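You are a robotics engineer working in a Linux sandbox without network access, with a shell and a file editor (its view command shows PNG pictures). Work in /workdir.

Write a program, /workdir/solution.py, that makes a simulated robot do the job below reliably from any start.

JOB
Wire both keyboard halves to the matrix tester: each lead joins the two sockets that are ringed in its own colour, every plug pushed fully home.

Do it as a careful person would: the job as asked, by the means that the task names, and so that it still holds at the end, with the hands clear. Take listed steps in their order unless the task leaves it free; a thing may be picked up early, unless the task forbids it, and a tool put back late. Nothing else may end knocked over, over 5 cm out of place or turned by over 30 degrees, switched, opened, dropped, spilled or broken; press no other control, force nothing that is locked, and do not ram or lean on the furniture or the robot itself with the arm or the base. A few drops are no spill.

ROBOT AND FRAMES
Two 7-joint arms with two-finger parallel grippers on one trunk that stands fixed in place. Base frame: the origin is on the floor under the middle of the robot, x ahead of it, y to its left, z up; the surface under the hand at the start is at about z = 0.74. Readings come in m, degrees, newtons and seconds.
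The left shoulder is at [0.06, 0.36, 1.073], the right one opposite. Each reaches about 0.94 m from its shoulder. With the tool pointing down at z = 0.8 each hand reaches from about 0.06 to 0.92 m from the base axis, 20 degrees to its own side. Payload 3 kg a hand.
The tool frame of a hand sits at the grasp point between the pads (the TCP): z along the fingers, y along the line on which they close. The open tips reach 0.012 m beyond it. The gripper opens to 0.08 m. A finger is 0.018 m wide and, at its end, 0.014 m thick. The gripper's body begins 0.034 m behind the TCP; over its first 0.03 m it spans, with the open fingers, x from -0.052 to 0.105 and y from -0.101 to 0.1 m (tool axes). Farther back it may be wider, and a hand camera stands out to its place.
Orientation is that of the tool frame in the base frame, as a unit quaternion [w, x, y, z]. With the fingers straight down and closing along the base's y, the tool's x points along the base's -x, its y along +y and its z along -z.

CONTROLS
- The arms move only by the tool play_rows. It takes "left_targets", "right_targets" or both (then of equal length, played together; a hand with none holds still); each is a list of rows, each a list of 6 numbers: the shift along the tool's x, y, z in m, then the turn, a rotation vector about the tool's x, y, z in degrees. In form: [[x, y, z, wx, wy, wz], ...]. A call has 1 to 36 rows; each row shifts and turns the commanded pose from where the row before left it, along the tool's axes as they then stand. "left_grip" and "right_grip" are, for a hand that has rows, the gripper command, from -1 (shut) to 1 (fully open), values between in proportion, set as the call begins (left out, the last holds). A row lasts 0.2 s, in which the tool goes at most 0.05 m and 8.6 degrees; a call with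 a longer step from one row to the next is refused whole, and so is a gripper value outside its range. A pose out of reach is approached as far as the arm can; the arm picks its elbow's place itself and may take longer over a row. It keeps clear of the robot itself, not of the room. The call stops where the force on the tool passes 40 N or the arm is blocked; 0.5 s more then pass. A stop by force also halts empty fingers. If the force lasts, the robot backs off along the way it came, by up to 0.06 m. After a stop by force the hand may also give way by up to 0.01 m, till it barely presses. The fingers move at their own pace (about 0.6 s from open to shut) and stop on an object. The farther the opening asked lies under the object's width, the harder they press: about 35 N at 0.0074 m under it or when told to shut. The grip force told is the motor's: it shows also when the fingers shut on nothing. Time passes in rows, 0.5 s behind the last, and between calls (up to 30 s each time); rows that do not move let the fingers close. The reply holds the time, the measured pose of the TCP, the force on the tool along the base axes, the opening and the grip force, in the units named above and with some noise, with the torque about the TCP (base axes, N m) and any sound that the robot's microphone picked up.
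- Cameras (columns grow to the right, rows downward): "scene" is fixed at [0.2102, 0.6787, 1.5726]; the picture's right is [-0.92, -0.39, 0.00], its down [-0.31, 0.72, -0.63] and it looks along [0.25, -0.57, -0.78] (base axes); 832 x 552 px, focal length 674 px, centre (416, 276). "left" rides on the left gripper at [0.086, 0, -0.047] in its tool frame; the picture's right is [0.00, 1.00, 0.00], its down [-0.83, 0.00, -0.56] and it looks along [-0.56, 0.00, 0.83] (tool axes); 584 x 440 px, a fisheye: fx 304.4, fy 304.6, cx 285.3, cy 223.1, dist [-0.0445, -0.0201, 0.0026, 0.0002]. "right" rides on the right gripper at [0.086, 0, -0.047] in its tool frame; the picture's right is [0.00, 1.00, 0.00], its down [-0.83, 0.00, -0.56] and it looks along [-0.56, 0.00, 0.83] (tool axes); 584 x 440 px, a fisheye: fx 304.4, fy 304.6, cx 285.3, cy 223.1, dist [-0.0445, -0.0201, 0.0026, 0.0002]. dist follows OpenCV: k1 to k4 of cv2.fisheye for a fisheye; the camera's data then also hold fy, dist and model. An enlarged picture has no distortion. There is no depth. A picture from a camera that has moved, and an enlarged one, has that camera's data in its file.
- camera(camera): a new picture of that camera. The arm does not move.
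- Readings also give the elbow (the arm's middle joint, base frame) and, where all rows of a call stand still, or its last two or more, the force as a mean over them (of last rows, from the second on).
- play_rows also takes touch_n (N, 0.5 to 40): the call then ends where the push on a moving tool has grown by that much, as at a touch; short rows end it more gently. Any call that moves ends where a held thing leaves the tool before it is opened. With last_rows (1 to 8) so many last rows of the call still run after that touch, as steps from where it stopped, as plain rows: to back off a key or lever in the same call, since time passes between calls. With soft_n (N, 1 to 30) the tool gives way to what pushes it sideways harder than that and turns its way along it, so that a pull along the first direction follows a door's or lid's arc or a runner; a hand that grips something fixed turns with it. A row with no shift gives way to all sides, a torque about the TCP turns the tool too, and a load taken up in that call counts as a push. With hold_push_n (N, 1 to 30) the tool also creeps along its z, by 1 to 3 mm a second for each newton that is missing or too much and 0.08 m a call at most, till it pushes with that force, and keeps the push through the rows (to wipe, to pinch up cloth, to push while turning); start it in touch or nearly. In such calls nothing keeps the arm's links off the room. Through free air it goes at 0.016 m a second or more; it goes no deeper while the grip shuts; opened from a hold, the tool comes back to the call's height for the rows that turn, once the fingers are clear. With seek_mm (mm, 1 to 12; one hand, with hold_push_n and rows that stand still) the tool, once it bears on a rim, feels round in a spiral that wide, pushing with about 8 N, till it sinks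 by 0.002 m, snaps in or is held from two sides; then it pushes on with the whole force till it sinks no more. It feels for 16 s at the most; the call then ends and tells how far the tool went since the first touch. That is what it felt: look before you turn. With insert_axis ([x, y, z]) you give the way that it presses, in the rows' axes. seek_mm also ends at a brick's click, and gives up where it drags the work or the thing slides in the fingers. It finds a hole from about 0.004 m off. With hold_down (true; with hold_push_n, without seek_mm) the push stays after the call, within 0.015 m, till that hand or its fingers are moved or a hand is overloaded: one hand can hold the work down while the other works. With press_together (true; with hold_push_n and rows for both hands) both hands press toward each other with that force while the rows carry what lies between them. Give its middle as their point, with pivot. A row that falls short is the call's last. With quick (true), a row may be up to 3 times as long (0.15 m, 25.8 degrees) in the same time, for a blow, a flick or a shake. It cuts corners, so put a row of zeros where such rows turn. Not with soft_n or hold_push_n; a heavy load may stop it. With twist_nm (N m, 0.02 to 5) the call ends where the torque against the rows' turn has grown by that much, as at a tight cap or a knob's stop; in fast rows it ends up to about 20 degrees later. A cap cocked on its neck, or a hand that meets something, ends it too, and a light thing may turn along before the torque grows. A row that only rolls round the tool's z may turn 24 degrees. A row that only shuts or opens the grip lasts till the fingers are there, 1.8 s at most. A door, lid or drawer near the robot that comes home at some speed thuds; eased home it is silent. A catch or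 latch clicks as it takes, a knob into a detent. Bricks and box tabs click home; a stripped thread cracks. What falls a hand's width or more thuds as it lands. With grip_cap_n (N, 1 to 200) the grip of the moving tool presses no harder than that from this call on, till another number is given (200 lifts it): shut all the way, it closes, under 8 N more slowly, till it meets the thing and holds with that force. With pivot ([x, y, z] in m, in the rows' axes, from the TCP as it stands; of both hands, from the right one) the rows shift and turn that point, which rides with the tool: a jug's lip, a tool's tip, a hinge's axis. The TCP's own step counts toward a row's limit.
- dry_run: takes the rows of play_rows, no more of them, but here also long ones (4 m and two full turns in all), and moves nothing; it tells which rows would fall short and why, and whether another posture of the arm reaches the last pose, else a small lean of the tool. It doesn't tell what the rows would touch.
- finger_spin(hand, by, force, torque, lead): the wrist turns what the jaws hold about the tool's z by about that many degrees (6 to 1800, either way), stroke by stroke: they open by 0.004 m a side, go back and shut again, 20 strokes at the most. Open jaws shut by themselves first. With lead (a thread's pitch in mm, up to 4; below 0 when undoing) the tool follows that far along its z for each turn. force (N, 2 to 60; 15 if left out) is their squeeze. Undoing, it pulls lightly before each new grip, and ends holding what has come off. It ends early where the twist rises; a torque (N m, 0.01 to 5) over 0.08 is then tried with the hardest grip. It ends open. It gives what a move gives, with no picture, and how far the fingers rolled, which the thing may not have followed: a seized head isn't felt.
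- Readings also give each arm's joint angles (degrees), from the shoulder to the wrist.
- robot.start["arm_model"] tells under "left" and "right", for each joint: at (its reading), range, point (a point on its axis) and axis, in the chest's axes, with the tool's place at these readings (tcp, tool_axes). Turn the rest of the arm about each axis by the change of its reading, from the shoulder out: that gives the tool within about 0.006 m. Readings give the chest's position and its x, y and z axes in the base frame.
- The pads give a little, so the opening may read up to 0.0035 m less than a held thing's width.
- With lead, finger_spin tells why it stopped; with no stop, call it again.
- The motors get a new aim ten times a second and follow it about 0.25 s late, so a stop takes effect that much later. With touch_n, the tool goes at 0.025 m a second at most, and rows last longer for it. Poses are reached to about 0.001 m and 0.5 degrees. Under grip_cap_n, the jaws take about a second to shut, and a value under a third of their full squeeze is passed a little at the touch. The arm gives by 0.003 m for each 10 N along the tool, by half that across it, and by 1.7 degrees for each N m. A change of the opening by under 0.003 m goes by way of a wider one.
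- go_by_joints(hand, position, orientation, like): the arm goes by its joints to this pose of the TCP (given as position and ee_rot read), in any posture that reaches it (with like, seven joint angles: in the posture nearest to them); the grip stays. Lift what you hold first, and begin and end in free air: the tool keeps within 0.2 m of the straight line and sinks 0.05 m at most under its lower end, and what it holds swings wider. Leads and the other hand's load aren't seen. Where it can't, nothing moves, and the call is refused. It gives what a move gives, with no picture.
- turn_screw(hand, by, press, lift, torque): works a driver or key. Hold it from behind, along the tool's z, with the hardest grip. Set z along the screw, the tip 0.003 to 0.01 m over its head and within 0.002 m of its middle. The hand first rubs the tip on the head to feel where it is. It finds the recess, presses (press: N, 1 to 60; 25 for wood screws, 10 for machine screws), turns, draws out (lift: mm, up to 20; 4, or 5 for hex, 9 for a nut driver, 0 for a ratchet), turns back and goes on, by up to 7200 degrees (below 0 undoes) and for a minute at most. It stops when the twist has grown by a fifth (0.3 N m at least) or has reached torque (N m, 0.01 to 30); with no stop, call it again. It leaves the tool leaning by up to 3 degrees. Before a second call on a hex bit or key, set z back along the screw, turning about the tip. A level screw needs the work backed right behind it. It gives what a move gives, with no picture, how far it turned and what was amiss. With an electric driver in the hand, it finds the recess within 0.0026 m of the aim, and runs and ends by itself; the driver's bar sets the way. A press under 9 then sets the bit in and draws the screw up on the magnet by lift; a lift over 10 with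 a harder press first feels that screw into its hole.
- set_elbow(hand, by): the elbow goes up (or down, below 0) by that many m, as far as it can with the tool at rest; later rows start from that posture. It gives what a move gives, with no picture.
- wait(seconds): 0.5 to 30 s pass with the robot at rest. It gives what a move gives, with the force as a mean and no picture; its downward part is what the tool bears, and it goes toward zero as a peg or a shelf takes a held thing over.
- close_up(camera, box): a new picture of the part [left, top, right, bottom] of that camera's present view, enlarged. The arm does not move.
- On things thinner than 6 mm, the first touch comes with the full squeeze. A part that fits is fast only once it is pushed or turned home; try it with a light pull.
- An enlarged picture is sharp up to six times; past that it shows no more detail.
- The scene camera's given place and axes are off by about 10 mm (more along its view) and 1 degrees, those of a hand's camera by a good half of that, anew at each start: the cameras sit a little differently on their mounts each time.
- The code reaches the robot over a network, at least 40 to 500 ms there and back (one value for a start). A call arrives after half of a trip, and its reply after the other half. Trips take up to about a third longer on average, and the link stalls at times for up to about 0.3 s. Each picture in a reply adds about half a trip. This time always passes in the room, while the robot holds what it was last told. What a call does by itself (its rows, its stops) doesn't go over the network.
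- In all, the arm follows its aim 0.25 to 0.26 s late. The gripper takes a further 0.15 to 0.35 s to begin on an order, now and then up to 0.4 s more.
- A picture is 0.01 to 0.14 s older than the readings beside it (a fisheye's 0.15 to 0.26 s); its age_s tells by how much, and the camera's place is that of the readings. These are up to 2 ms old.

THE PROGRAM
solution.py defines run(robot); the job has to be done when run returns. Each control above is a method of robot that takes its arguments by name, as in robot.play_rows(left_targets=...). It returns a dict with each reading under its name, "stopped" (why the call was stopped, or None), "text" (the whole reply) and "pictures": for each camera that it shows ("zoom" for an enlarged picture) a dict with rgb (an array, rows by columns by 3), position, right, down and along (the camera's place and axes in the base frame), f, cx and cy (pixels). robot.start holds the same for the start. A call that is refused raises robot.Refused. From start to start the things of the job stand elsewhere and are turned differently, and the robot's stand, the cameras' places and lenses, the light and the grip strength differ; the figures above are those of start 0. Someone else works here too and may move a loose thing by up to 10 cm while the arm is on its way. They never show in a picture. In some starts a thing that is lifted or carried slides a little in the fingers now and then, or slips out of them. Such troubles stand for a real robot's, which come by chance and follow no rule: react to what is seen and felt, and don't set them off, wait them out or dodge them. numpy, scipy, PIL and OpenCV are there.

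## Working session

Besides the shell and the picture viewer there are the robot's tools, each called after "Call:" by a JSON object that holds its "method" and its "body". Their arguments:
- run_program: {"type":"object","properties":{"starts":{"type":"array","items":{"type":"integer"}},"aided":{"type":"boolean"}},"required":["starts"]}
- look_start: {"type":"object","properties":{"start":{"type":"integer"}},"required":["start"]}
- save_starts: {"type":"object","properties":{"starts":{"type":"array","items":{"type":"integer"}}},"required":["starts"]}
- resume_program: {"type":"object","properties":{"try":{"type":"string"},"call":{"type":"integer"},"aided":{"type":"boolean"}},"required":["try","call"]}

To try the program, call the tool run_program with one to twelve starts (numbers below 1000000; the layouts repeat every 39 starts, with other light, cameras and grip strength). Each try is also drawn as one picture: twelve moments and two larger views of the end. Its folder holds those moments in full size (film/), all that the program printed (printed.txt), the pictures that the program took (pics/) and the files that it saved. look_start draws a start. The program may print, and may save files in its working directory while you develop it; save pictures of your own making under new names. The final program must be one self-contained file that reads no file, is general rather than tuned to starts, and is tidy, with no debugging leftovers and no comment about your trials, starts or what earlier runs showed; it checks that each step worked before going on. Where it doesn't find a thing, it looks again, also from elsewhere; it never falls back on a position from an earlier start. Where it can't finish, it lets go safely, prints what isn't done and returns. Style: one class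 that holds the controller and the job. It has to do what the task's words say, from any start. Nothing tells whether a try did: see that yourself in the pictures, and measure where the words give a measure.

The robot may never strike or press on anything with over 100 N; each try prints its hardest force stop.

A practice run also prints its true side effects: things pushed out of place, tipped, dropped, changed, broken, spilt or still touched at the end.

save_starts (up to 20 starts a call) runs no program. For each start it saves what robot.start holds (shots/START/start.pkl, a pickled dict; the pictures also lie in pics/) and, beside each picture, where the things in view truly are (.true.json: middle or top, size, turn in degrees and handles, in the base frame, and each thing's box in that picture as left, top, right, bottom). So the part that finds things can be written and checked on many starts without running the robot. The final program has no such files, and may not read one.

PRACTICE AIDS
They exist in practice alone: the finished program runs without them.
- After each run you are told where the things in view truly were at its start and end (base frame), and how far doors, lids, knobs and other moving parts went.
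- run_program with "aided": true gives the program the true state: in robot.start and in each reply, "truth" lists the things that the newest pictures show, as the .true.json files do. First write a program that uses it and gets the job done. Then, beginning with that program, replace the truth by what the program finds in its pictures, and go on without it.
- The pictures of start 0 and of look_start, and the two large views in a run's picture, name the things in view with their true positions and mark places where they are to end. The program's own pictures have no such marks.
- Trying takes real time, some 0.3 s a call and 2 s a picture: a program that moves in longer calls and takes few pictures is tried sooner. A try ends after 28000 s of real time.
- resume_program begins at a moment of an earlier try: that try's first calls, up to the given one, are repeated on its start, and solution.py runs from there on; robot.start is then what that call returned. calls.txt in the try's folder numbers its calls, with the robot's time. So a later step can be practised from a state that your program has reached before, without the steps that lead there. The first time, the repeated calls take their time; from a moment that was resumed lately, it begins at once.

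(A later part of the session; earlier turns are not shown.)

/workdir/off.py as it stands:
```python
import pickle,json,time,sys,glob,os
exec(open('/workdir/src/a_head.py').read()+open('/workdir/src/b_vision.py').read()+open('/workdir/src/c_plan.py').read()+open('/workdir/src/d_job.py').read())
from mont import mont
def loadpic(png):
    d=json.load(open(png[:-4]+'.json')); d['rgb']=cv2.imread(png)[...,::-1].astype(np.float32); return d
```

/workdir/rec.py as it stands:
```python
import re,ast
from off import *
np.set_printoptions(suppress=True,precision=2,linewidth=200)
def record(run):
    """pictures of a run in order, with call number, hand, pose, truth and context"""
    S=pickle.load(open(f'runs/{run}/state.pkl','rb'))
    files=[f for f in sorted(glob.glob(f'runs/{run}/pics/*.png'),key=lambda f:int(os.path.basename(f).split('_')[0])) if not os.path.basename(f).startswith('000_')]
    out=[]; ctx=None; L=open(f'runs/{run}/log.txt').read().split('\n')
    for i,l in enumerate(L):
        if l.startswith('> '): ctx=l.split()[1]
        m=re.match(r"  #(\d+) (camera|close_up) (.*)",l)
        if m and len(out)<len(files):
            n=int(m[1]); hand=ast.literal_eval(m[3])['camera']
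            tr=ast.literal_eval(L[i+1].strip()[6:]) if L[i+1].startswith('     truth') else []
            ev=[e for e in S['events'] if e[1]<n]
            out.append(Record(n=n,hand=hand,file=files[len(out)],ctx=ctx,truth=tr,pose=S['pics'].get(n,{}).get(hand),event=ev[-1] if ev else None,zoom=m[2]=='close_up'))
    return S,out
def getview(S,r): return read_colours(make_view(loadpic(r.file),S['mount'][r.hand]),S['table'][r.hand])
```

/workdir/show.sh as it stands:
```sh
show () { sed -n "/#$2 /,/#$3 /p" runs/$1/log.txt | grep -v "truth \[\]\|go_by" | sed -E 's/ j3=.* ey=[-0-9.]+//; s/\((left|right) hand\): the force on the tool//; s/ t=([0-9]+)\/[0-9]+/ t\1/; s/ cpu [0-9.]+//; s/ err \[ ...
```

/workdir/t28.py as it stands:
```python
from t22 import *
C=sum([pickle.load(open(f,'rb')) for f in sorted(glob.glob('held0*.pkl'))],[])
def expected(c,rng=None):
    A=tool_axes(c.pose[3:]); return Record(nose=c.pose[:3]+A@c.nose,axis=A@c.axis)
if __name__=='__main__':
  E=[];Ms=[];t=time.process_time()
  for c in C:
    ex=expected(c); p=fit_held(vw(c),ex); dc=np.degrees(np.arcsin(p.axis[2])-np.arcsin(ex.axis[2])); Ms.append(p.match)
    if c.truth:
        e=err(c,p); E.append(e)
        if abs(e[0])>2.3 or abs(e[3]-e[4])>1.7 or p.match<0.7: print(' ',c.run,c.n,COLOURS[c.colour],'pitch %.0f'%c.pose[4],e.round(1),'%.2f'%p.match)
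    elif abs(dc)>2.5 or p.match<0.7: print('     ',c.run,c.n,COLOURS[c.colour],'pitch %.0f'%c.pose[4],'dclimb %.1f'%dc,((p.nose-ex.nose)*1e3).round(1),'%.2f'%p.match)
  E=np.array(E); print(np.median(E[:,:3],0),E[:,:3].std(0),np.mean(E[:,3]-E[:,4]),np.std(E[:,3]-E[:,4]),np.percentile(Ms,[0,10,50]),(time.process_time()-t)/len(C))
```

Call:
{"method": "run_program", "body": {"starts": [117,118,119,121,124,125,127,131,133,136], "aided": true}}

```text
start 117: the program ran to its end; ended at 1010 s after 592 calls; force stops 0; side effects: none; picture: runs/016_start117/film.png
truly, at the start (base frame, m): red lead middle [0.518, 0.162, 0.743]; red plug middle [0.514, -0.013, 0.746], turned -2.0 degrees; red plug middle [0.523, 0.337, 0.746], turned -2.0 degrees; orange lead middle [0.41, 0.226, 0.743]; orange plug middle [0.43, 0.052, 0.746], turned 6.0 degrees; orange plug middle [0.39, 0.4, 0.746], turned 6.0 degrees; yellow lead middle [0.633, 0.187, 0.743]; yellow plug middle [0.65, 0.013, 0.746], turned 5.0 degrees; yellow plug middle [0.617, 0.361, 0.746], turned 5.0 degrees; green lead middle [0.579, 0.19, 0.743]; green plug middle [0.594, 0.016, 0.746], turned 2.0 degrees; green plug middle [0.563, 0.364, 0.746], turned 5.0 degrees; blue lead middle [0.57, -0.359, 0.743]; blue plug middle [0.606, -0.188, 0.746], turned -12.0 degrees; blue plug middle [0.533, -0.53, 0.746], turned -12.0 degrees; purple lead middle [0.421, -0.221, 0.743]
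truly, at the end (base frame, m): red lead middle [0.575, 0.161, 0.758]; red plug middle [0.662, 0.23, 0.778], turned 88.0 degrees; red plug middle [0.662, 0.08, 0.778], turned 90.0 degrees; orange lead middle [0.591, 0.154, 0.757]; orange plug middle [0.662, 0.044, 0.778], turned -108.0 degrees; orange plug middle [0.662, 0.266, 0.778], turned -43.0 degrees; yellow lead middle [0.574, 0.087, 0.762]; yellow plug middle [0.662, 0.158, 0.778], turned -110.0 degrees; yellow plug middle [0.662, 0.008, 0.778], turned -67.0 degrees; green lead middle [0.588, 0.081, 0.765]; green plug middle [0.662, -0.028, 0.778], turned -157.0 degrees; green plug middle [0.662, 0.194, 0.778], turned -78.0 degrees; blue lead middle [0.588, -0.184, 0.764]; blue plug middle [0.662, -0.294, 0.778], turned -33.0 degrees; blue plug middle [0.662, -0.072, 0.778], turned 125.0 degrees; purple lead middle [0.576, -0.182, 0.756]
Setback: not all of the rings were seen well
All eight leads are wired.

start 118: the program ran to its end; ended at 973 s after 586 calls; force stops 0; side effects: none; picture: runs/016_start118/film.png
truly, at the start (base frame, m): red lead middle [0.627, 0.162, 0.743]; red plug middle [0.636, -0.012, 0.746], turned 3.0 degrees; red plug middle [0.618, 0.337, 0.746], turned 3.0 degrees; orange lead middle [0.506, 0.242, 0.743]; orange plug middle [0.524, 0.068, 0.746], turned 5.0 degrees; orange plug middle [0.482, 0.416, 0.746], turned 9.0 degrees; yellow lead middle [0.704, 0.171, 0.743]; yellow plug middle [0.721, -0.004, 0.746], turned 5.0 degrees; yellow plug middle [0.686, 0.345, 0.746], turned 5.0 degrees; green lead middle [0.546, 0.139, 0.743]; green plug middle [0.538, -0.036, 0.746], turned -3.0 degrees; green plug middle [0.553, 0.314, 0.746], turned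 -3.0 degrees; blue lead middle [0.728, -0.389, 0.743]; blue plug middle [0.709, -0.215, 0.746], turned 6.0 degrees; blue plug middle [0.747, -0.563, 0.746], turned 6.0 degrees; purple lead middle [0.504, -0.214, 0.743]
truly, at the end (base frame, m): red lead middle [0.676, 0.159, 0.757]; red plug middle [0.762, 0.08, 0.778], turned -105.0 degrees; red plug middle [0.762, 0.23, 0.778], turned 76.0 degrees; orange lead middle [0.691, 0.154, 0.757]; orange plug middle [0.762, 0.044, 0.778], turned -145.0 degrees; orange plug middle [0.762, 0.266, 0.778], turned -23.0 degrees; yellow lead middle [0.674, 0.087, 0.761]; yellow plug middle [0.762, 0.008, 0.778], turned -75.0 degrees; yellow plug middle [0.762, 0.158, 0.778], turned 91.0 degrees; green lead middle [0.69, 0.081, 0.758]; green plug middle [0.762, -0.028, 0.778], turned 45.0 degrees; green plug middle [0.762, 0.194, 0.778], turned -64.0 degrees; blue lead middle [0.688, -0.184, 0.763]; blue plug middle [0.762, -0.294, 0.778], turned -17.0 degrees; blue plug middle [0.762, -0.072, 0.778], turned -143.0 degrees; purple lead middle [0.676, -0.177, 0.756]
All eight leads are wired.

start 119: the program ran to its end; ended at 887 s after 561 calls; force stops 0; side effects: none; picture: runs/016_start119/film.png
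truly, at the start (base frame, m): red lead middle [0.561, 0.163, 0.743]; red plug middle [0.613, -0.004, 0.746], turned 18.0 degrees; red plug middle [0.509, 0.33, 0.746], turned 17.0 degrees; orange lead middle [0.425, 0.252, 0.743]; orange plug middle [0.436, 0.077, 0.746], turned 3.0 degrees; orange plug middle [0.414, 0.427, 0.746], turned 3.0 degrees; yellow lead middle [0.594, 0.271, 0.743]; yellow plug middle [0.551, 0.101, 0.746], turned -101.0 degrees; yellow plug middle [0.636, 0.44, 0.746], turned -14.0 degrees; green lead middle [0.447, 0.321, 0.743]; green plug middle [0.471, 0.148, 0.746], turned 8.0 degrees; green plug middle [0.423, 0.495, 0.746], turned 8.0 degrees; blue lead middle [0.584, -0.165, 0.743]; blue plug middle [0.533, 0.002, 0.746], turned 17.0 degrees; blue plug middle [0.635, -0.333, 0.746], turned 16.0 degrees; purple lead middle [0.458, -0.104, 0.743]
truly, at the end (base frame, m): red lead middle [0.575, 0.258, 0.758]; red plug middle [0.662, 0.18, 0.778], turned 128.0 degrees; red plug middle [0.662, 0.33, 0.778], turned 40.0 degrees; orange lead middle [0.592, 0.252, 0.757]; orange plug middle [0.662, 0.144, 0.778], turned -109.0 degrees; orange plug middle [0.662, 0.366, 0.778], turned -2.0 degrees; yellow lead middle [0.575, 0.187, 0.758]; yellow plug middle [0.662, 0.108, 0.778], turned 137.0 degrees; yellow plug middle [0.662, 0.258, 0.778], turned 91.0 degrees; green lead middle [0.591, 0.18, 0.758]; green plug middle [0.662, 0.294, 0.778], turned 76.0 degrees; green plug middle [0.662, 0.072, 0.778], turned -77.0 degrees; blue lead middle [0.587, -0.086, 0.766]; blue plug middle [0.662, -0.194, 0.778], turned -43.0 degrees; blue plug middle [0.662, 0.028, 0.778], turned 132.0 degrees; purple lead middle [0.575, -0.079, 0.757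]
All eight leads are wired.

start 121: the program ran to its end; ended at 1068 s after 575 calls; force stops 0; side effects: none; picture: runs/016_start121/film.png
truly, at the start (base frame, m): red lead middle [0.47, 0.212, 0.743]; red plug middle [0.475, 0.037, 0.746], turned 5.0 degrees; red plug middle [0.465, 0.387, 0.746], turned 1.0 degrees; orange lead middle [0.35, 0.233, 0.743]; orange plug middle [0.344, 0.058, 0.746], turned -2.0 degrees; orange plug middle [0.356, 0.408, 0.746], turned -2.0 degrees; yellow lead middle [0.507, 0.201, 0.743]; yellow plug middle [0.512, 0.026, 0.746], turned 1.0 degrees; yellow plug middle [0.502, 0.376, 0.746], turned 1.0 degrees; green lead middle [0.403, 0.209, 0.743]; green plug middle [0.391, 0.035, 0.746], turned -1.0 degrees; green plug middle [0.415, 0.384, 0.746], turned -4.0 degrees; blue lead middle [0.513, -0.181, 0.743]; blue plug middle [0.555, -0.012, 0.746], turned -14.0 degrees; blue plug middle [0.469, -0.351, 0.746], turned -14.0 degrees; purple lead middle [0.358, -0.19, 0.743]
truly, at the end (base frame, m): red lead middle [0.526, 0.16, 0.757]; red plug middle [0.612, 0.08, 0.778], turned -112.0 degrees; red plug middle [0.612, 0.23, 0.778], turned -41.0 degrees; orange lead middle [0.542, 0.152, 0.757]; orange plug middle [0.612, 0.044, 0.778], turned 134.0 degrees; orange plug middle [0.612, 0.266, 0.778], turned 23.0 degrees; yellow lead middle [0.525, 0.088, 0.76]; yellow plug middle [0.612, 0.008, 0.778], turned 156.0 degrees; yellow plug middle [0.612, 0.158, 0.778], turned -55.0 degrees; green lead middle [0.54, 0.082, 0.759]; green plug middle [0.612, 0.194, 0.778], turned 117.0 degrees; green plug middle [0.612, -0.028, 0.778], turned -46.0 degrees; blue lead middle [0.538, -0.182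, 0.762]; blue plug middle [0.612, -0.294, 0.778], turned -45.0 degrees; blue plug middle [0.612, -0.072, 0.778], turned 129.0 degrees; purple lead middle [0.526, -0.181, 0.756]
All eight leads are wired.

start 124: the program ran to its end; ended at 912 s after 590 calls; force stops 0; side effects: none; picture: runs/016_start124/film.png
truly, at the start (base frame, m): red lead middle [0.577, 0.232, 0.743]; red plug middle [0.582, 0.057, 0.746], turned 1.0 degrees; red plug middle [0.573, 0.407, 0.746], turned 1.0 degrees; orange lead middle [0.471, 0.27, 0.743]; orange plug middle [0.494, 0.102, 0.746], turned 22.0 degrees; orange plug middle [0.469, 0.442, 0.746], turned 7.0 degrees; yellow lead middle [0.676, 0.249, 0.743]; yellow plug middle [0.635, 0.078, 0.746], turned -13.0 degrees; yellow plug middle [0.716, 0.419, 0.746], turned -14.0 degrees; green lead middle [0.498, 0.195, 0.743]; green plug middle [0.516, 0.022, 0.746], turned 4.0 degrees; green plug middle [0.445, 0.358, 0.746], turned -61.0 degrees; blue lead middle [0.558, -0.168, 0.743]; blue plug middle [0.551, 0.006, 0.746], turned 2.0 degrees; blue plug middle [0.565, -0.343, 0.746], turned 2.0 degrees; purple lead middle [0.5, -0.314, 0.743]
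truly, at the end (base frame, m): red lead middle [0.626, 0.21, 0.758]; red plug middle [0.712, 0.13, 0.778], turned -90.0 degrees; red plug middle [0.712, 0.28, 0.778], turned -84.0 degrees; orange lead middle [0.642, 0.204, 0.757]; orange plug middle [0.712, 0.094, 0.778], turned 95.0 degrees; orange plug middle [0.712, 0.316, 0.778], turned -86.0 degrees; yellow lead middle [0.627, 0.118, 0.761]; yellow plug middle [0.712, 0.058, 0.778], turned -90.0 degrees; yellow plug middle [0.712, 0.208, 0.778], turned -90.0 degrees; green lead middle [0.641, 0.131, 0.757]; green plug middle [0.712, 0.022, 0.778], turned 42.0 degrees; green plug middle [0.712, 0.244, 0.778], turned -86.0 degrees; blue lead middle [0.639, -0.134, 0.762]; blue plug middle [0.712, -0.022, 0.778], turned -85.0 degrees; blue plug middle [0.712, -0.244, 0.778], turned -180.0 degrees; purple lead middle [0.626, -0.134, 0.756]
Setback: the left hand did not get there
All eight leads are wired.

start 125: the program ran to its end; ended at 980 s after 568 calls; force stops 0; side effects: none; picture: runs/016_start125/film.png
truly, at the start (base frame, m): red lead middle [0.627, 0.154, 0.743]; red plug middle [0.615, -0.021, 0.746], turned -4.0 degrees; red plug middle [0.639, 0.328, 0.746], turned -4.0 degrees; orange lead middle [0.503, 0.198, 0.743]; orange plug middle [0.519, 0.024, 0.746], turned 3.0 degrees; orange plug middle [0.487, 0.372, 0.746], turned 5.0 degrees; yellow lead middle [0.69, 0.219, 0.743]; yellow plug middle [0.644, 0.05, 0.746], turned -16.0 degrees; yellow plug middle [0.735, 0.388, 0.746], turned -16.0 degrees; green lead middle [0.572, 0.176, 0.743]; green plug middle [0.557, 0.001, 0.746], turned -5.0 degrees; green plug middle [0.588, 0.35, 0.746], turned -5.0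 degrees; blue lead middle [0.735, -0.246, 0.743]; blue plug middle [0.728, -0.071, 0.746], turned 2.0 degrees; blue plug middle [0.741, -0.421, 0.746], turned 2.0 degrees; purple lead middle [0.508, -0.246, 0.743]
truly, at the end (base frame, m): red lead middle [0.675, 0.158, 0.759]; red plug middle [0.762, 0.23, 0.778], turned 92.0 degrees; red plug middle [0.762, 0.08, 0.778], turned -110.0 degrees; orange lead middle [0.691, 0.152, 0.757]; orange plug middle [0.762, 0.266, 0.778], turned 90.0 degrees; orange plug middle [0.762, 0.044, 0.778], turned -8.0 degrees; yellow lead middle [0.675, 0.086, 0.758]; yellow plug middle [0.762, 0.008, 0.778], turned 121.0 degrees; yellow plug middle [0.762, 0.158, 0.778], turned -51.0 degrees; green lead middle [0.691, 0.081, 0.758]; green plug middle [0.762, -0.028, 0.778], turned -76.0 degrees; green plug middle [0.762, 0.194, 0.778], turned 114.0 degrees; blue lead middle [0.687, -0.183, 0.766]; blue plug middle [0.762, -0.072, 0.778], turned 88.0 degrees; blue plug middle [0.762, -0.294, 0.778], turned -7.0 degrees; purple lead middle [0.675, -0.178, 0.758]
All eight leads are wired.

start 127: the program ran to its end; ended at 1587 s after 939 calls; force stops 0; side effects: none; picture: runs/016_start127/film.png
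truly, at the start (base frame, m): red lead middle [0.384, 0.167, 0.744]; red plug middle [0.406, -0.004, 0.746], turned 24.0 degrees; red plug middle [0.4, 0.34, 0.746], turned -9.0 degrees; orange lead middle [0.383, 0.23, 0.742]; orange plug middle [0.448, 0.069, 0.746], turned 16.0 degrees; orange plug middle [0.32, 0.394, 0.746], turned 22.0 degrees; yellow lead middle [0.504, 0.219, 0.743]; yellow plug middle [0.524, 0.045, 0.746], turned 6.0 degrees; yellow plug middle [0.484, 0.393, 0.746], turned 6.0 degrees; green lead middle [0.347, 0.146, 0.743]; green plug middle [0.356, -0.029, 0.746], turned 3.0 degrees; green plug middle [0.338, 0.32, 0.746], turned 5.0 degrees; blue lead middle [0.438, -0.35, 0.743]; blue plug middle [0.415, -0.176, 0.746], turned 7.0 degrees; blue plug middle [0.461, -0.523, 0.746], turned 7.0 degrees; purple lead middle [0.298, -0.329, 0.743]
truly, at the end (base frame, m): red lead middle [0.483, 0.145, 0.759]; red plug middle [0.562, 0.08, 0.778], turned 62.0 degrees; red plug middle [0.562, 0.23, 0.778], turned 79.0 degrees; orange lead middle [0.488, 0.154, 0.766]; orange plug middle [0.562, 0.044, 0.778], turned -90.0 degrees; orange plug middle [0.562, 0.266, 0.778], turned -77.0 degrees; yellow lead middle [0.473, 0.089, 0.762]; yellow plug middle [0.561, 0.008, 0.778], turned 74.0 degrees; yellow plug middle [0.561, 0.158, 0.778], turned -91.0 degrees; green lead middle [0.492, 0.082, 0.757]; green plug middle [0.562, 0.194, 0.778], turned 109.0 degrees; green plug middle [0.562, -0.028, 0.778], turned 86.0 degrees; blue lead middle [0.492, -0.183, 0.756]; blue plug middle [0.562, -0.072, 0.778], turned -75.0 degrees; blue plug middle [0.562, -0.294, 0.778], turned -105.0 degrees; purple lead middle [0.475, -0.176, 0.759]
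Setback: the plug sits askew between the fingers
Setback: the plug is not seen well between the fingers
Setback: the plug is not seen well between the fingers
Setback: the plug is not seen well between the fingers
Setback: the plug is not seen well between the fingers
Setback: the plug is not seen well between the fingers
Setback: the plug is not seen well between the fingers
Setback: the plug is not seen well between the fingers
Setback: the plug is not seen well between the fingers
All eight leads are wired.

start 131: the program ran to its end; ended at 1017 s after 596 calls; force stops 0; side effects: none; picture: runs/016_start131/film.png
truly, at the start (base frame, m): red lead middle [0.661, 0.184, 0.744]; red plug middle [0.701, 0.014, 0.746], turned 5.0 degrees; red plug middle [0.624, 0.355, 0.746], turned 12.0 degrees; orange lead middle [0.532, 0.255, 0.743]; orange plug middle [0.535, 0.08, 0.746], turned 1.0 degrees; orange plug middle [0.529, 0.43, 0.746], turned 1.0 degrees; yellow lead middle [0.708, 0.042, 0.743]; yellow plug middle [0.738, -0.13, 0.746], turned 11.0 degrees; yellow plug middle [0.673, 0.214, 0.746], turned -73.0 degrees; green lead middle [0.676, 0.143, 0.743]; green plug middle [0.622, -0.022, 0.746], turned -19.0 degrees; green plug middle [0.733, 0.308, 0.746], turned -20.0 degrees; blue lead middle [0.608, -0.285, 0.743]; blue plug middle [0.605, -0.11, 0.746], turned 2.0 degrees; blue plug middle [0.612, -0.46, 0.746], turned -82.0 degrees; purple lead middle [0.517, -0.252, 0.743]
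truly, at the end (base frame, m): red lead middle [0.676, 0.159, 0.756]; red plug middle [0.762, 0.08, 0.778], turned 133.0 degrees; red plug middle [0.762, 0.23, 0.778], turned -72.0 degrees; orange lead middle [0.692, 0.154, 0.757]; orange plug middle [0.762, 0.044, 0.778], turned -119.0 degrees; orange plug middle [0.762, 0.266, 0.778], turned -85.0 degrees; yellow lead middle [0.675, 0.085, 0.759]; yellow plug middle [0.762, 0.158, 0.778], turned 121.0 degrees; yellow plug middle [0.762, 0.008, 0.778], turned -85.0 degrees; green lead middle [0.689, 0.081, 0.762]; green plug middle [0.762, -0.028, 0.778], turned 175.0 degrees; green plug middle [0.762, 0.194, 0.778], turned -90.0 degrees; blue lead middle [0.688, -0.184, 0.764]; blue plug middle [0.762, -0.294, 0.778], turned 0.0 degrees; blue plug middle [0.762, -0.072, 0.778], turned 133.0 degrees; purple lead middle [0.675, -0.183, 0.757]
All eight leads are wired.

start 133: the program ran to its end; ended at 903 s after 593 calls; force stops 0; side effects: none; picture: runs/016_start133/film.png
truly, at the start (base frame, m): red lead middle [0.667, 0.053, 0.744]; red plug middle [0.732, -0.11, 0.747], turned -64.0 degrees; red plug middle [0.62, 0.22, 0.746], turned 15.0 degrees; orange lead middle [0.563, 0.144, 0.744]; orange plug middle [0.61, -0.024, 0.746], turned 14.0 degrees; orange plug middle [0.505, 0.309, 0.746], turned 16.0 degrees; yellow lead middle [0.672, 0.181, 0.743]; yellow plug middle [0.657, 0.007, 0.746], turned -92.0 degrees; yellow plug middle [0.685, 0.355, 0.746], turned -5.0 degrees; green lead middle [0.55, 0.144, 0.743]; green plug middle [0.507, -0.02, 0.746], turned -4.0 degrees; green plug middle [0.587, 0.308, 0.746], turned 1.0 degrees; blue lead middle [0.708, -0.195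, 0.742]; blue plug middle [0.715, -0.02, 0.746], turned 2.0 degrees; blue plug middle [0.717, -0.369, 0.746], turned 5.0 degrees; purple lead middle [0.505, -0.322, 0.743]
truly, at the end (base frame, m): red lead middle [0.676, 0.159, 0.757]; red plug middle [0.762, 0.08, 0.778], turned 110.0 degrees; red plug middle [0.762, 0.23, 0.778], turned -79.0 degrees; orange lead middle [0.692, 0.154, 0.757]; orange plug middle [0.762, 0.044, 0.778], turned -171.0 degrees; orange plug middle [0.762, 0.266, 0.778], turned -85.0 degrees; yellow lead middle [0.675, 0.081, 0.76]; yellow plug middle [0.762, 0.008, 0.778], turned -112.0 degrees; yellow plug middle [0.762, 0.158, 0.778], turned -80.0 degrees; green lead middle [0.69, 0.073, 0.76]; green plug middle [0.762, 0.193, 0.778], turned 110.0 degrees; green plug middle [0.762, -0.028, 0.778], turned 82.0 degrees; blue lead middle [0.687, -0.184, 0.765]; blue plug middle [0.761, -0.072, 0.778], turned 44.0 degrees; blue plug middle [0.762, -0.294, 0.778], turned -134.0 degrees; purple lead middle [0.675, -0.177, 0.757]
Setback: the fingers met something on their way down
All eight leads are wired.

start 136: the program ran to its end; ended at 1096 s after 560 calls; force stops 0; side effects: none; picture: runs/016_start136/film.png
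truly, at the start (base frame, m): red lead middle [0.579, 0.263, 0.743]; red plug middle [0.572, 0.093, 0.746], turned -14.0 degrees; red plug middle [0.58, 0.434, 0.746], turned -13.0 degrees; orange lead middle [0.456, 0.198, 0.743]; orange plug middle [0.451, 0.023, 0.746], turned -2.0 degrees; orange plug middle [0.462, 0.373, 0.746], turned -2.0 degrees; yellow lead middle [0.677, 0.27, 0.743]; yellow plug middle [0.691, 0.096, 0.746], turned 4.0 degrees; yellow plug middle [0.663, 0.445, 0.746], turned 4.0 degrees; green lead middle [0.574, 0.271, 0.744]; green plug middle [0.53, 0.102, 0.746], turned -14.0 degrees; green plug middle [0.617, 0.44, 0.746], turned -15.0 degrees; blue lead middle [0.641, -0.334, 0.743]; blue plug middle [0.683, -0.164, 0.746], turned -14.0 degrees; blue plug middle [0.598, -0.504, 0.746], turned -14.0 degrees; purple lead middle [0.493, -0.123, 0.743]
truly, at the end (base frame, m): red lead middle [0.625, 0.209, 0.758]; red plug middle [0.712, 0.28, 0.778], turned -91.0 degrees; red plug middle [0.712, 0.13, 0.778], turned -78.0 degrees; orange lead middle [0.641, 0.202, 0.758]; orange plug middle [0.712, 0.094, 0.778], turned -87.0 degrees; orange plug middle [0.712, 0.316, 0.778], turned -88.0 degrees; yellow lead middle [0.625, 0.136, 0.757]; yellow plug middle [0.712, 0.208, 0.778], turned -160.0 degrees; yellow plug middle [0.712, 0.058, 0.778], turned 91.0 degrees; green lead middle [0.641, 0.13, 0.758]; green plug middle [0.712, 0.022, 0.778], turned -43.0 degrees; green plug middle [0.712, 0.244, 0.778], turned 172.0 degrees; blue lead middle [0.638, -0.135, 0.764]; blue plug middle [0.712, -0.244, 0.778], turned -23.0 degrees; blue plug middle [0.712, -0.022, 0.778], turned 41.0 degrees; purple lead middle [0.625, -0.129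, 0.757]
All eight leads are wired.
```

```bash
cd /workdir && python3 summ.py 016 | cut -c1-420; grep -n "^> pick.*blue" runs/016_start133/log.txt | cut -c1-200; grep -c "way_in=0.0\|way_in=-" runs/016_*/log.txt
```

```text
016_start117 (0.67,-0.05) t=1010 n=592 ey-0.392#454 tk 24 tries ok held>=0.83 gap -0.2..0.4/16 [#20 calibrate_hand not all of the rings were seen well]
016_start118 (0.77,-0.05) t=973 n=586 ey-0.384#507 tk 20 tries 1111112111111111 held>=0.84 gap -0.8..0.6/16
016_start119 (0.67,0.05) t=887 n=561 ey-0.381#436 tk 17 tries ok held>=0.81 gap -0.4..0.6/16
016_start121 (0.62,-0.05) t=1068 n=575 ey-0.409#441 tk 25 tries ok held>=0.73 gap -0.4..0.6/16
016_start124 (0.72,0.00) t=912 n=590 ey-0.411#335 tk 16 tries ok held>=0.78 gap -0.8..0.6/16 [#256 carry the left hand did not get there] STOP:pick#307
016_start125 (0.77,-0.05) t=980 n=568 ey-0.383#378 tk 14 tries ok held>=0.76 gap -0.6..0.6/16
016_start127 (0.57,-0.05) t=1587 n=939 ey-0.404#432 tk 56 tries 1111110111100000000111111 held>=0.22 gap -0.6..9.0/32 [#261 home_pose the plug sits askew between the fingers] [#415 home_pose the plug is not seen well between the fingers] [#450 home_pose the plug is not seen well between the fingers] [#484 home_pose the plug is not seen well between the fingers] [#520 home_pose the plug is not seen well between the fi
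016_start131 (0.77,-0.05) t=1017 n=596 ey-0.382#459 tk 21 tries 1111111111111121 held>=0.77 gap -0.4..0.4/16
016_start133 (0.77,-0.05) t=903 n=593 ey-0.387#321 tk 17 tries ok held>=0.81 gap -0.4..0.4/16 [#509 pick the fingers met something on their way down]
016_start136 (0.72,0.00) t=1095 n=560 ey-0.379#426 tk 25 tries ok held>=0.77 gap -0.6..0.6/16 STOP:pick#129
689:> pick {hand=right pose=(0.6511 0.0289 0.7538 96.0 0.0 0.0) plug={colour=blue middle=(0.6508 0.0319 0.7460) yaw=96 match=0.9964} socket={hand=right u=-0.021 colour=blue} cost=7.97 landing={cost=0 
707:> pick {hand=right pose=(0.6509 0.0261 0.7538 96.0 0.0 0.0) plug={colour=blue middle=(0.6506 0.0291 0.7460) yaw=96 match=0.9929} socket={hand=right u=-0.021 colour=blue} cost=11.96 landing={cost=0
753:> pick {hand=right pose=(0.5341 -0.2987 0.7538 -117.5 0.0 0.0) plug={colour=blue middle=(0.5328 -0.3013 0.7460) yaw=-117.5 match=0.9955} socket={hand=right u=-0.243 colour=blue} cost=1.025 landing
runs/016_start117/log.txt:0
runs/016_start118/log.txt:0
runs/016_start119/log.txt:0
runs/016_start121/log.txt:0
runs/016_start124/log.txt:0
runs/016_start125/log.txt:0
runs/016_start127/log.txt:2
runs/016_start131/log.txt:0
runs/016_start133/log.txt:1
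runs/016_start136/log.txt:0
```

```bash
cd /workdir && . ./show.sh; show 016_start124 244 258 190; echo; show 016_start124 303 309 230; echo;  show 016_start136 125 131 230; echo; show 016_start117 1 21 150 | grep -v " rows "
```

```text
  #244 t390 l 15 rows (0.7132 0.4150 0.7610 77.4 0.4 -0.4) F [-0.6, -0.3, 0.2] w 0.0191  ch_n=6  
  #245 t391 l 3 rows (0.7142 0.4153 0.7573 77.4 0.1 -0.1) F [-0.7, -0.3, -0.1] w 0.0191  ch_n=3  
  #246 t392 l 4 rows (0.7142 0.4148 0.7540 77.4 -0.2 0.3) F [0.2, 0.1, -0.4] w 0.0191  ch_n=3  
  #247 t394 l 1 rows (0.7142 0.4148 0.7541 77.4 -0.2 0.3) F [0.0, -0.6, -0.1] w 0.0111  ap_n=6 grip=-1  
  #248 t395 l 1 rows (0.7142 0.4148 0.7541 77.4 -0.2 0.3) F [-0.4, -0.6, 0.3] w 0.0107  ap_n=2e+02 grip=-1  
> carry {hand=left u=0.207 colour=yellow} {cost=0 point=(0.4650 -0.0571 0.7460) tail=(0.4825 -0.0153 0.7460) yaw=52.21}
  #249 t396 l 2 rows (0.7144 0.4146 0.7657 77.4 -0.2 0.3) F [-0.1, 0.4, 0.1] w 0.0107   
  #250 t398 l 4 rows (0.7136 0.4140 0.8357 52.8 -0.3 0.4) F [1.0, -1.0, 0.2] w 0.0107   
  #251 t399 l 5 rows (0.6686 0.4133 0.9357 52.7 -0.1 0.3) F [-0.5, -1.0, 0.2] w 0.0107   
  #252 t401 l 5 rows (0.6234 0.4136 1.0358 52.8 -0.1 0.2) F [0.3, 0.1, 0.0] w 0.0107   
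  #253 t403 l 5 rows (0.5781 0.4117 1.1342 52.8 -0.1 0.3) F [-0.5, -0.5, -0.6] w 0.0107   
  #254 t404 l 6 rows (0.5559 0.2770 1.1333 52.3 -0.2 -0.2) F [-0.2, 1.2, -0.3] w 0.0107   
  #255 t406 l 6 rows (0.5329 0.1413 1.1324 52.3 -0.1 -0.2) F [-0.2, 0.5, -0.6] w 0.0107   
  #256 t409 l 10 rows (0.5096 0.0049 1.1314 52.0 -0.1 -0.1) F [-0.1, 0.6, -0.6] w 0.0107   
!! carry the left hand did not get there
> let_go
  #257 t410 l 1 rows (0.5096 0.0049 1.1314 52.0 -0.1 -0.1) F [-0.2, 0.2, -0.4] w 0.0107   
  #258 t410 l 1 rows (0.5136 0.0049 1.1317 52.0 -0.1 0.1) F [0.0, 1.0, 0.9] w 0.0107   

  #303 camera {'camera': 'left'}
     truth [([0.712, 0.058, 0.778], 90), ([0.511, 0.282, 0.746], 90)]
    fit {colour=yellow middle=(0.5102 0.2810 0.7460) yaw=90 match=1}
  #304 t484 l 15 rows (0.5098 0.2792 0.7656 90.0 0.2 -0.1) F [0.2, -0.1, 0.1] w 0.0195  ch_n=6  
  #305 t486 l 5 rows (0.5105 0.2777 0.7565 89.9 0.1 0.4) F [0.1, 0.0, -0.4] w 0.0195  ch_n=3  
  #306 t487 l 3 rows (0.5100 0.2777 0.7541 89.9 -0.2 -0.3) F [0.0, -0.6, -0.4] w 0.0195  ch_n=3  
  #307 t489 l 1 rows (0.5101 0.2777 0.7541 90.3 -0.2 -0.3) F [-0.3, 0.5, 0.2] w 0.0116  ap_n=6 grip=-1 STOP row 1 (left hand): the held thing left the tool; the commanded pose is now the measured o 
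  #308 t490 l 1 rows (0.5101 0.2777 0.7541 90.3 -0.2 -0.3) F [0.6, 0.0, 0.1] w 0.011  ap_n=2e+02 grip=-1  
> carry {hand=left u=0.207 colour=yellow} None
  #309 t491 l 2 rows (0.5099 0.2777 0.7653 90.3 -0.2 -0.3) F [0.5, 0.2, 0.6] w 0.011   

  #125 camera {'camera': 'left'}
     truth [([0.53, 0.102, 0.746], 90), ([0.617, 0.44, 0.746], 90)]
    fit {colour=green middle=(0.5320 0.1058 0.7457) yaw=-104.5 match=1}
  #126 t264 l 15 rows (0.5324 0.1091 0.7655 -104.5 -0.0 0.2) F [0.2, 0.7, -0.7] w 0.0192  ch_n=6  
  #127 t266 l 5 rows (0.5332 0.1083 0.7565 -104.5 -0.0 0.3) F [0.1, 0.3, 0.3] w 0.0192  ch_n=3  
  #128 t267 l 4 rows (0.5318 0.1086 0.7535 -104.5 0.3 -0.2) F [0.4, 0.6, 0.6] w 0.0192  ch_n=3  
  #129 t270 l 1 rows (0.5319 0.1085 0.7536 -104.5 0.3 -0.2) F [0.6, 0.2, 0.2] w 0.0113  ap_n=6 grip=-1 STOP row 1 (left hand): the held thing left the tool; the commanded pose is now the measured o 
  #130 t271 l 1 rows (0.5319 0.1085 0.7536 -104.5 0.3 -0.2) F [-0.2, 0.8, 0.2] w 0.0109  ap_n=2e+02 grip=-1  
> carry {hand=left u=0.021 colour=green} {cost=0 point=(0.4653 0.2852 0.7457) tail=(0.4829 0.2435 0.7457) yaw=-51.99}
  #131 t273 l 2 rows (0.5325 0.1087 0.7653 -104.5 0.3 -0.2) F [0.7, 0.0, -1.3] w 0.0109   

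  #4 camera {'camera': 'left'}
  #6 camera {'camera': 'left'}
  #9 camera {'camera': 'left'}
  #12 camera {'camera': 'left'}
  #14 camera {'camera': 'left'}
  #17 camera {'camera': 'left'}
  #20 camera {'camera': 'left'}
!! calibrate_hand not all of the rings were seen well
> let_go
```

```bash
cd /workdir && grep -n "^> pick\|^!!\|fit_held\|^> unplug" runs/016_start127/log.txt | sed -E 's/plug=\{colour=([a-z]+)[^}]*\}/\1/; s/landing=\{[^}]*\}/L/; s/ cpu.*//; s/socket=.hand=[a-z]+//; s/ colour=[a-z]+.//' | cut -c1-190 | sed -n 9,60p
```

```text
246:> pick {hand=left pose=(0.4859 0.3870 0.7535 96.0 0.0 0.0) yellow  u=0.207 cost=7.643 L crossed=False fetch=False doubtful=False way_in=0}
274:< fit_held {nose=(0.5436 0.1569 0.7747) axis=(0.9990 0.0050 0.0442) match=0.9167}
292:> pick {hand=left pose=(0.3454 -0.0680 0.7535 -110.0 0.0 0.0) yellow  u=0.057 cost=-0.537 landing=None crossed=False fetch=False doubtful=False way_in=0}
313:< fit_held {nose=(0.5385 0.0068 0.7750) axis=(0.9999 -0.0084 -0.0056) match=0.9722}
329:> pick {hand=left pose=(0.4536 0.0951 0.7535 -42.5 0.0 0.0) orange  u=0.315 cost=18.15 L crossed=True fetch=False doubtful=False way_in=0}
355:< fit_held {nose=(0.5391 0.2645 0.7786) axis=(0.9507 -0.0064 0.3101) match=0.6837}
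356:!! home_pose the plug sits askew between the fingers
370:> pick {hand=left pose=(0.3186 0.0182 0.7535 -80.0 0.0 0.0) orange  u=0.315 cost=0.09686 L crossed=False fetch=False doubtful=False way_in=0}
399:< fit_held {nose=(0.5393 0.2652 0.7772) axis=(0.9926 0.0025 0.1212) match=0.9722}
416:> pick {hand=left pose=(0.3661 0.0584 0.7535 -76.0 0.0 0.0) orange  u=0.093 cost=1.735 landing=None crossed=False fetch=False doubtful=False way_in=0}
435:< fit_held {nose=(0.5398 0.0429 0.7758) axis=(1.0000 -0.0051 -0.0059) match=0.9167}
455:> pick {hand=right pose=(0.4166 -0.1827 0.7535 96.0 0.0 0.0) blue  u=-0.021 cost=4.992 L crossed=False fetch=False doubtful=False way_in=0}
483:< fit_held {nose=(0.5370 -0.0723 0.7759) axis=(0.9997 0.0088 0.0210) match=0.8056}
500:> pick {hand=right pose=(0.4410 -0.3415 0.7535 -84.0 0.0 0.0) blue  u=-0.243 cost=5.712 landing=None crossed=False fetch=False doubtful=False way_in=0}
520:< fit_held {nose=(0.5341 -0.2949 0.7750) axis=(0.9999 -0.0131 -0.0012) match=0.9262}
538:> pick {hand=right pose=(0.4849 -0.0395 0.7559 91.5 0.0 -6.0) white  u=-0.129 cost=11.35 L crossed=False fetch=False doubtful=False way_in=0}
569:< fit_held {nose=(0.5358 -0.1799 0.7736) axis=(0.8824 0.0339 0.4693) match=0.235}
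570:!! home_pose the plug is not seen well between the fingers
584:> pick {hand=right pose=(0.4248 -0.4539 0.7535 -65.5 0.0 0.0) white  u=-0.129 cost=7.804 L crossed=False fetch=False doubtful=False way_in=0}
615:< fit_held {nose=(0.5373 -0.1807 0.7747) axis=(0.8703 -0.0329 0.4914) match=0.2476}
616:!! home_pose the plug is not seen well between the fingers
631:> pick {hand=right pose=(0.4329 -0.1777 0.7535 6.0 0.0 0.0) white  u=-0.129 cost=8.152 L crossed=False fetch=False doubtful=False way_in=0}
660:< fit_held {nose=(0.5361 -0.1810 0.7761) axis=(0.9000 0.0077 0.4358) match=0.3392}
661:!! home_pose the plug is not seen well between the fingers
675:> pick {hand=right pose=(0.4424 -0.4605 0.7535 -57.5 0.0 0.0) white  u=-0.129 cost=8.92 L crossed=False fetch=False doubtful=False way_in=0}
707:< fit_held {nose=(0.5357 -0.1802 0.7768) axis=(0.8201 -0.0404 0.5708) match=0.2173}
708:!! home_pose the plug is not seen well between the fingers
723:> pick {hand=right pose=(0.4388 -0.4348 0.7535 -107.5 0.0 0.0) white  u=-0.129 cost=8.206 L crossed=False fetch=False doubtful=False way_in=0}
756:< fit_held {nose=(0.5377 -0.1803 0.7766) axis=(0.8275 0.0256 0.5609) match=0.2793}
757:!! home_pose the plug is not seen well between the fingers
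772:> pick {hand=right pose=(0.4340 -0.4736 0.7535 -54.5 0.0 0.0) white  u=-0.129 cost=8.229 L crossed=False fetch=False doubtful=False way_in=0}
803:< fit_held {nose=(0.5387 -0.1808 0.7747) axis=(0.8492 -0.0830 0.5215) match=0.3055}
804:!! home_pose the plug is not seen well between the fingers
819:> pick {hand=right pose=(0.4332 -0.4287 0.7535 -116.0 0.0 0.0) white  u=-0.129 cost=11.83 L crossed=False fetch=False doubtful=False way_in=0.022}
855:< fit_held {nose=(0.5358 -0.1815 0.7757) axis=(0.8962 0.0192 0.4433) match=0.412}
856:!! home_pose the plug is not seen well between the fingers
871:> pick {hand=right pose=(0.4576 -0.4482 0.7535 -104.0 0.0 0.0) white  u=-0.129 cost=9.362 L crossed=False fetch=False doubtful=False way_in=0}
904:< fit_held {nose=(0.5369 -0.1795 0.7771) axis=(0.9188 -0.0420 0.3925) match=0.2667}
905:!! home_pose the plug is not seen well between the fingers
920:> pick {hand=right pose=(0.5549 -0.5251 0.7535 -86.0 0.0 0.0) pink  u=-0.315 cost=11.86 L crossed=False fetch=False doubtful=False way_in=0}
957:< fit_held {nose=(0.5348 -0.3671 0.7756) axis=(0.9999 -0.0092 0.0115) match=0.8966}
976:> pick {hand=right pose=(0.3649 -0.1480 0.7535 162.5 0.0 0.0) pink  u=-0.093 cost=0.1293 landing=None crossed=False fetch=False doubtful=False way_in=0}
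1001:< fit_held {nose=(0.5361 -0.1453 0.7750) axis=(1.0000 -0.0020 0.0020) match=0.9366}
1017:> pick {hand=right pose=(0.4280 -0.1861 0.7535 -13.0 0.0 0.0) white  u=-0.129 cost=8.168 L crossed=False fetch=False doubtful=False way_in=0}
1047:< fit_held {nose=(0.5341 -0.1814 0.7764) axis=(0.9932 0.0077 -0.1162) match=0.7624}
1063:> pick {hand=right pose=(0.4372 -0.4445 0.7535 -57.5 0.0 0.0) white  u=-0.279 cost=10.95 landing=None crossed=False fetch=False doubtful=False way_in=0.022}
1086:< fit_held {nose=(0.5349 -0.3314 0.7752) axis=(0.9999 -0.0064 0.0080) match=0.6879}
1150:> pick {hand=left pose=(0.2804 -0.1612 0.7535 -262.5 0.0 0.0) purple  u=-0.057 cost=22.82 L crossed=False fetch=True doubtful=False way_in=0}
1186:> pick {hand=right pose=(0.3655 -0.1095 0.7535 96.0 0.0 0.0) purple  u=-0.057 cost=4.264 L crossed=False fetch=False doubtful=False way_in=0}
1215:< fit_held {nose=(0.5376 -0.1088 0.7760) axis=(1.0000 0.0065 -0.0029) match=0.9197}
1234:> pick {hand=right pose=(0.4372 -0.3721 0.7535 -80.0 0.0 0.0) purple  u=-0.207 cost=5.39 landing=None crossed=False fetch=False doubtful=False way_in=0}
1254:< fit_held {nose=(0.5354 -0.2589 0.7757) axis=(0.9999 -0.0120 0.0027) match=0.8333}
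```

```bash
cd /workdir && . ./show.sh; show 016_start127 436 452 170 | grep -v truth; python3 -c "
from rec import *
S,R=record('016_start127')
rs=[x for x in R if 385<x.n<470 and x.ctx in ('survey','insert')]; print([(r.n,r.ctx) for r in rs])
ims=[cv2.resize(cv2.imread(r.file),(584,440)) for r in rs[:4]]; cv2.imwrite('view/a.png',np.vstack([np.hstack(ims[:2]),np.hstack(ims[2:4])]))
"
```

```text
  #436 t753 r 4 rows (0.4258 -0.4543 0.8385 -38.9 0.1 -0.1) F [-0.1, -0.5, -0.7] w 0.0104   
  #438 t757 r 7 rows (0.4259 -0.4546 0.9885 -38.9 0.1 -0.1) F [0.2, 0.5, -1.5] w 0.0104   
  #439 t759 r 6 rows (0.4251 -0.4542 1.1402 -38.9 0.3 -0.1) F [1.1, 0.3, -0.6] w 0.0104   
  #440 t761 r 7 rows (0.4335 -0.4380 1.1392 16.3 0.1 -0.1) F [-0.4, -0.2, -0.8] w 0.0104   
  #441 t764 r 11 rows (0.4408 -0.4217 1.1395 71.4 0.1 -0.1) F [-0.8, 0.3, -0.2] w 0.0104   
  #443 t767 r 6 rows (0.4534 -0.3835 1.0394 71.4 0.1 -0.1) F [0.6, 0.3, 0.3] w 0.0104   
  #444 t769 r 6 rows (0.4778 -0.3079 0.9802 72.0 0.0 0.0) F [-0.2, -0.4, -0.7] w 0.0104   
  #445 t770 r 5 rows (0.5008 -0.2415 0.9103 72.0 -0.1 -0.1) F [-0.4, -0.7, 0.2] w 0.0104   
  #446 t772 r 4 rows (0.5161 -0.1941 0.8501 72.0 -0.1 -0.1) F [0.5, -0.6, -0.4] w 0.0104   
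  #447 t774 r 5 rows (0.5183 -0.1871 0.8445 36.0 0.0 0.1) F [-1.3, 0.3, 0.1] w 0.0104   
  #448 t776 r 5 rows (0.5208 -0.1807 0.8393 -0.1 -0.0 0.1) F [-0.5, 0.4, 0.0] w 0.0104   
  #449 t777 r 3 rows (0.5211 -0.1805 0.7838 0.0 0.0 0.1) F [-0.2, 0.3, -0.3] w 0.0104   
> insert {hand=right u=-0.129 colour=white}
  #450 close_up {'camera': 'right', 'box': [198, 245, 373, 420]}
< fit_held {nose=(0.5373 -0.1807 0.7747) axis=(0.8703 -0.0329 0.4914) match=0.2476}
!! home_pose the plug is not seen well between the fingers
> let_go
  #451 t779 r 1 rows (0.5205 -0.1812 0.7994 -0.0 -0.1 0.1) F [0.0, 0.2, -0.1] w 0.0104   
  #452 t780 r 5 rows (0.4325 -0.1804 0.8000 0.0 0.0 0.1) F [0.5, 0.2, -0.4] w 0.0104   
[(389, 'survey'), (415, 'insert'), (424, 'survey'), (450, 'insert'), (460, 'survey')]
```

View /workdir/view/a.png

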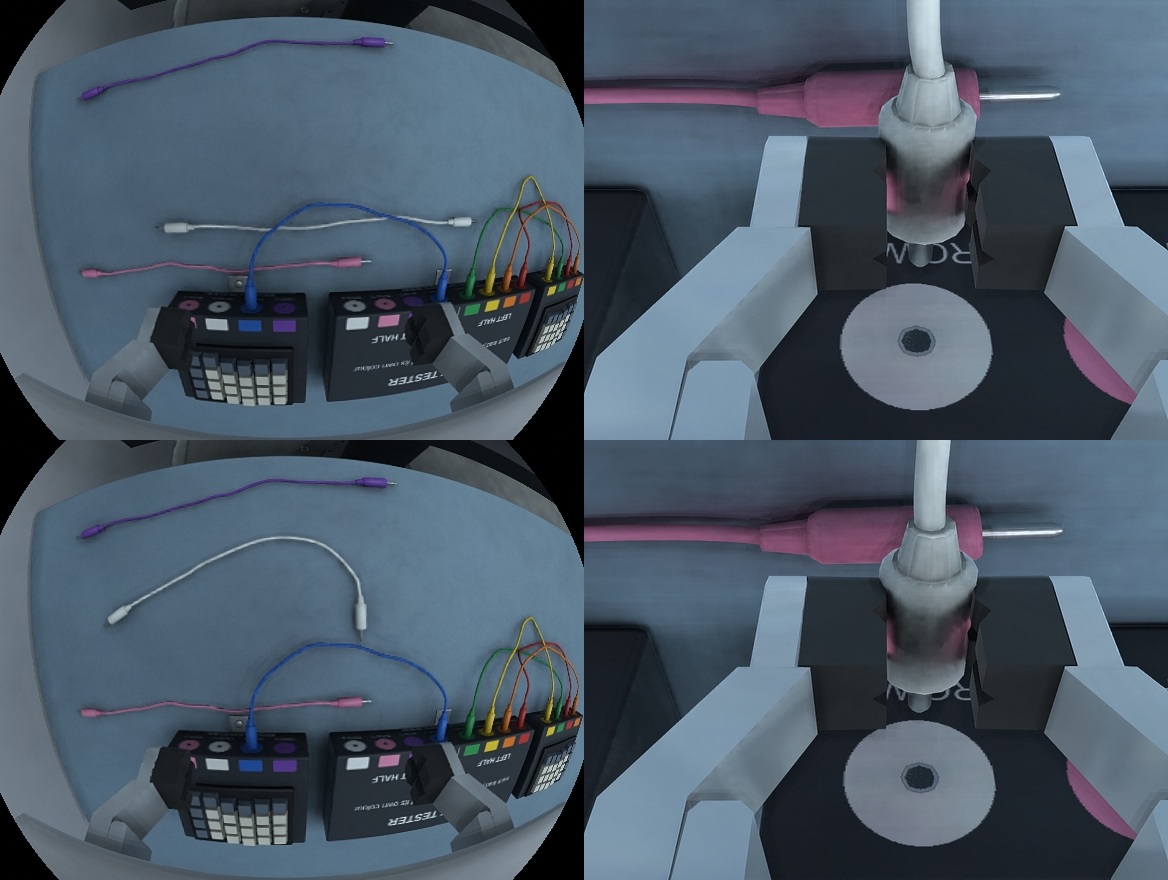

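```bash
cd /workdir && cat t41.py t42.py t32.py; ls held*.pkl
```

```text
from t22 import *
def gather2(prefix):
    C=gather(prefix)
    for c in C:
        L=open(f'runs/{c.run}/log.txt').read().split('\n')
        for l in L:
            m=re.match(r'    fit \{colour=\w+ middle=\((.*?)\) yaw=(\S+)',l)
            if m: mid=np.array(m[1].split(),float); yaw=float(m[2])
            m=re.match(r'  #(\d+) t=\S+ . \d+ rows \((.*?)\).*grip=-1',l)
            if m and int(m[1])<c.n:
                pose=np.array(m[2].split(),float); A=tool_axes(pose[3:])*[1,0,1]
                c.nose=(mid+BARREL/2*heading(yaw)-pose[:3])@A; c.axis=unit(heading(yaw)@A)
            if l.startswith('  #%d '%c.n): break
    return C
if __name__=='__main__':
    C=gather2(sys.argv[1]); pickle.dump(C,open('held%s.pkl'%sys.argv[1],'wb'))
from t28 import *
E=[];Ms=[];lat={};t=time.process_time()
for c in C:
    ex=expected(c); p=fit_held(vw(c),ex); dc=np.degrees(np.arcsin(p.axis[2])-np.arcsin(ex.axis[2])); Ms.append(p.match)
    lat.setdefault((c.run,c.colour<4),[]).append(((p.nose-ex.nose)[1]*1e3, bearing(p.axis)-bearing(ex.axis)))
    if c.truth:
        e=err(c,p); E.append(e)
        if abs(e[0])>2.3 or abs(e[3]-e[4])>1.7 or p.match<0.7: print(' ',c.run,c.n,COLOURS[c.colour],'pitch %.0f'%c.pose[4],e.round(1),'%.2f'%p.match)
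    elif abs(dc)>2.5 or p.match<0.7: print('     ',c.run,c.n,COLOURS[c.colour],'pitch %.0f'%c.pose[4],'dclimb %.1f'%dc,((p.nose-ex.nose)*1e3).round(1),'%.2f'%p.match)
E=np.array(E); print(np.median(E[:,:3],0),E[:,:3].std(0),np.mean(E[:,3]-E[:,4]),np.std(E[:,3]-E[:,4]),np.percentile(Ms,[0,10,50]),(time.process_time()-t)/len(C))
print(*['%s%s %.1f±%.1f|%.1f'%(k[0][9:],'rl'[int(k[1])],np.mean(v,0)[0],np.std(v,0)[0],np.mean(v,0)[1]) for k,v in lat.items()],sep='; ')
from rec import *
import copy
for run in sorted(glob.glob(f'runs/{sys.argv[1]}_start*')):
    run=run[5:]; S,P=record(run); G=[];H=[]
    for r in P:
        if r.zoom and r.ctx=='inspect':
            v=getview(S,r); u=to_bench(S['bench'],r.pose[:3])[0]
            for s in S['sockets']:
                if abs(s.u-u)<0.06:
                    G.append(seat_gap(v,s,S['bench'].yaw)); s2=copy.copy(s); s2.centre=s.centre+0.004*heading(S['bench'].yaw); H.append(seat_gap(v,s2,S['bench'].yaw))
    f=lambda G:' '.join('%4.1f'%(g*1e3) if g is not None else 'None' for g in G)
    print(run[9:].ljust(2),f(G),'| +4: %.1f..%.1f'%(min(h or 0 for h in H)*1e3,max(h or 0 for h in H)*1e3))
held011.pkl
held012.pkl
```

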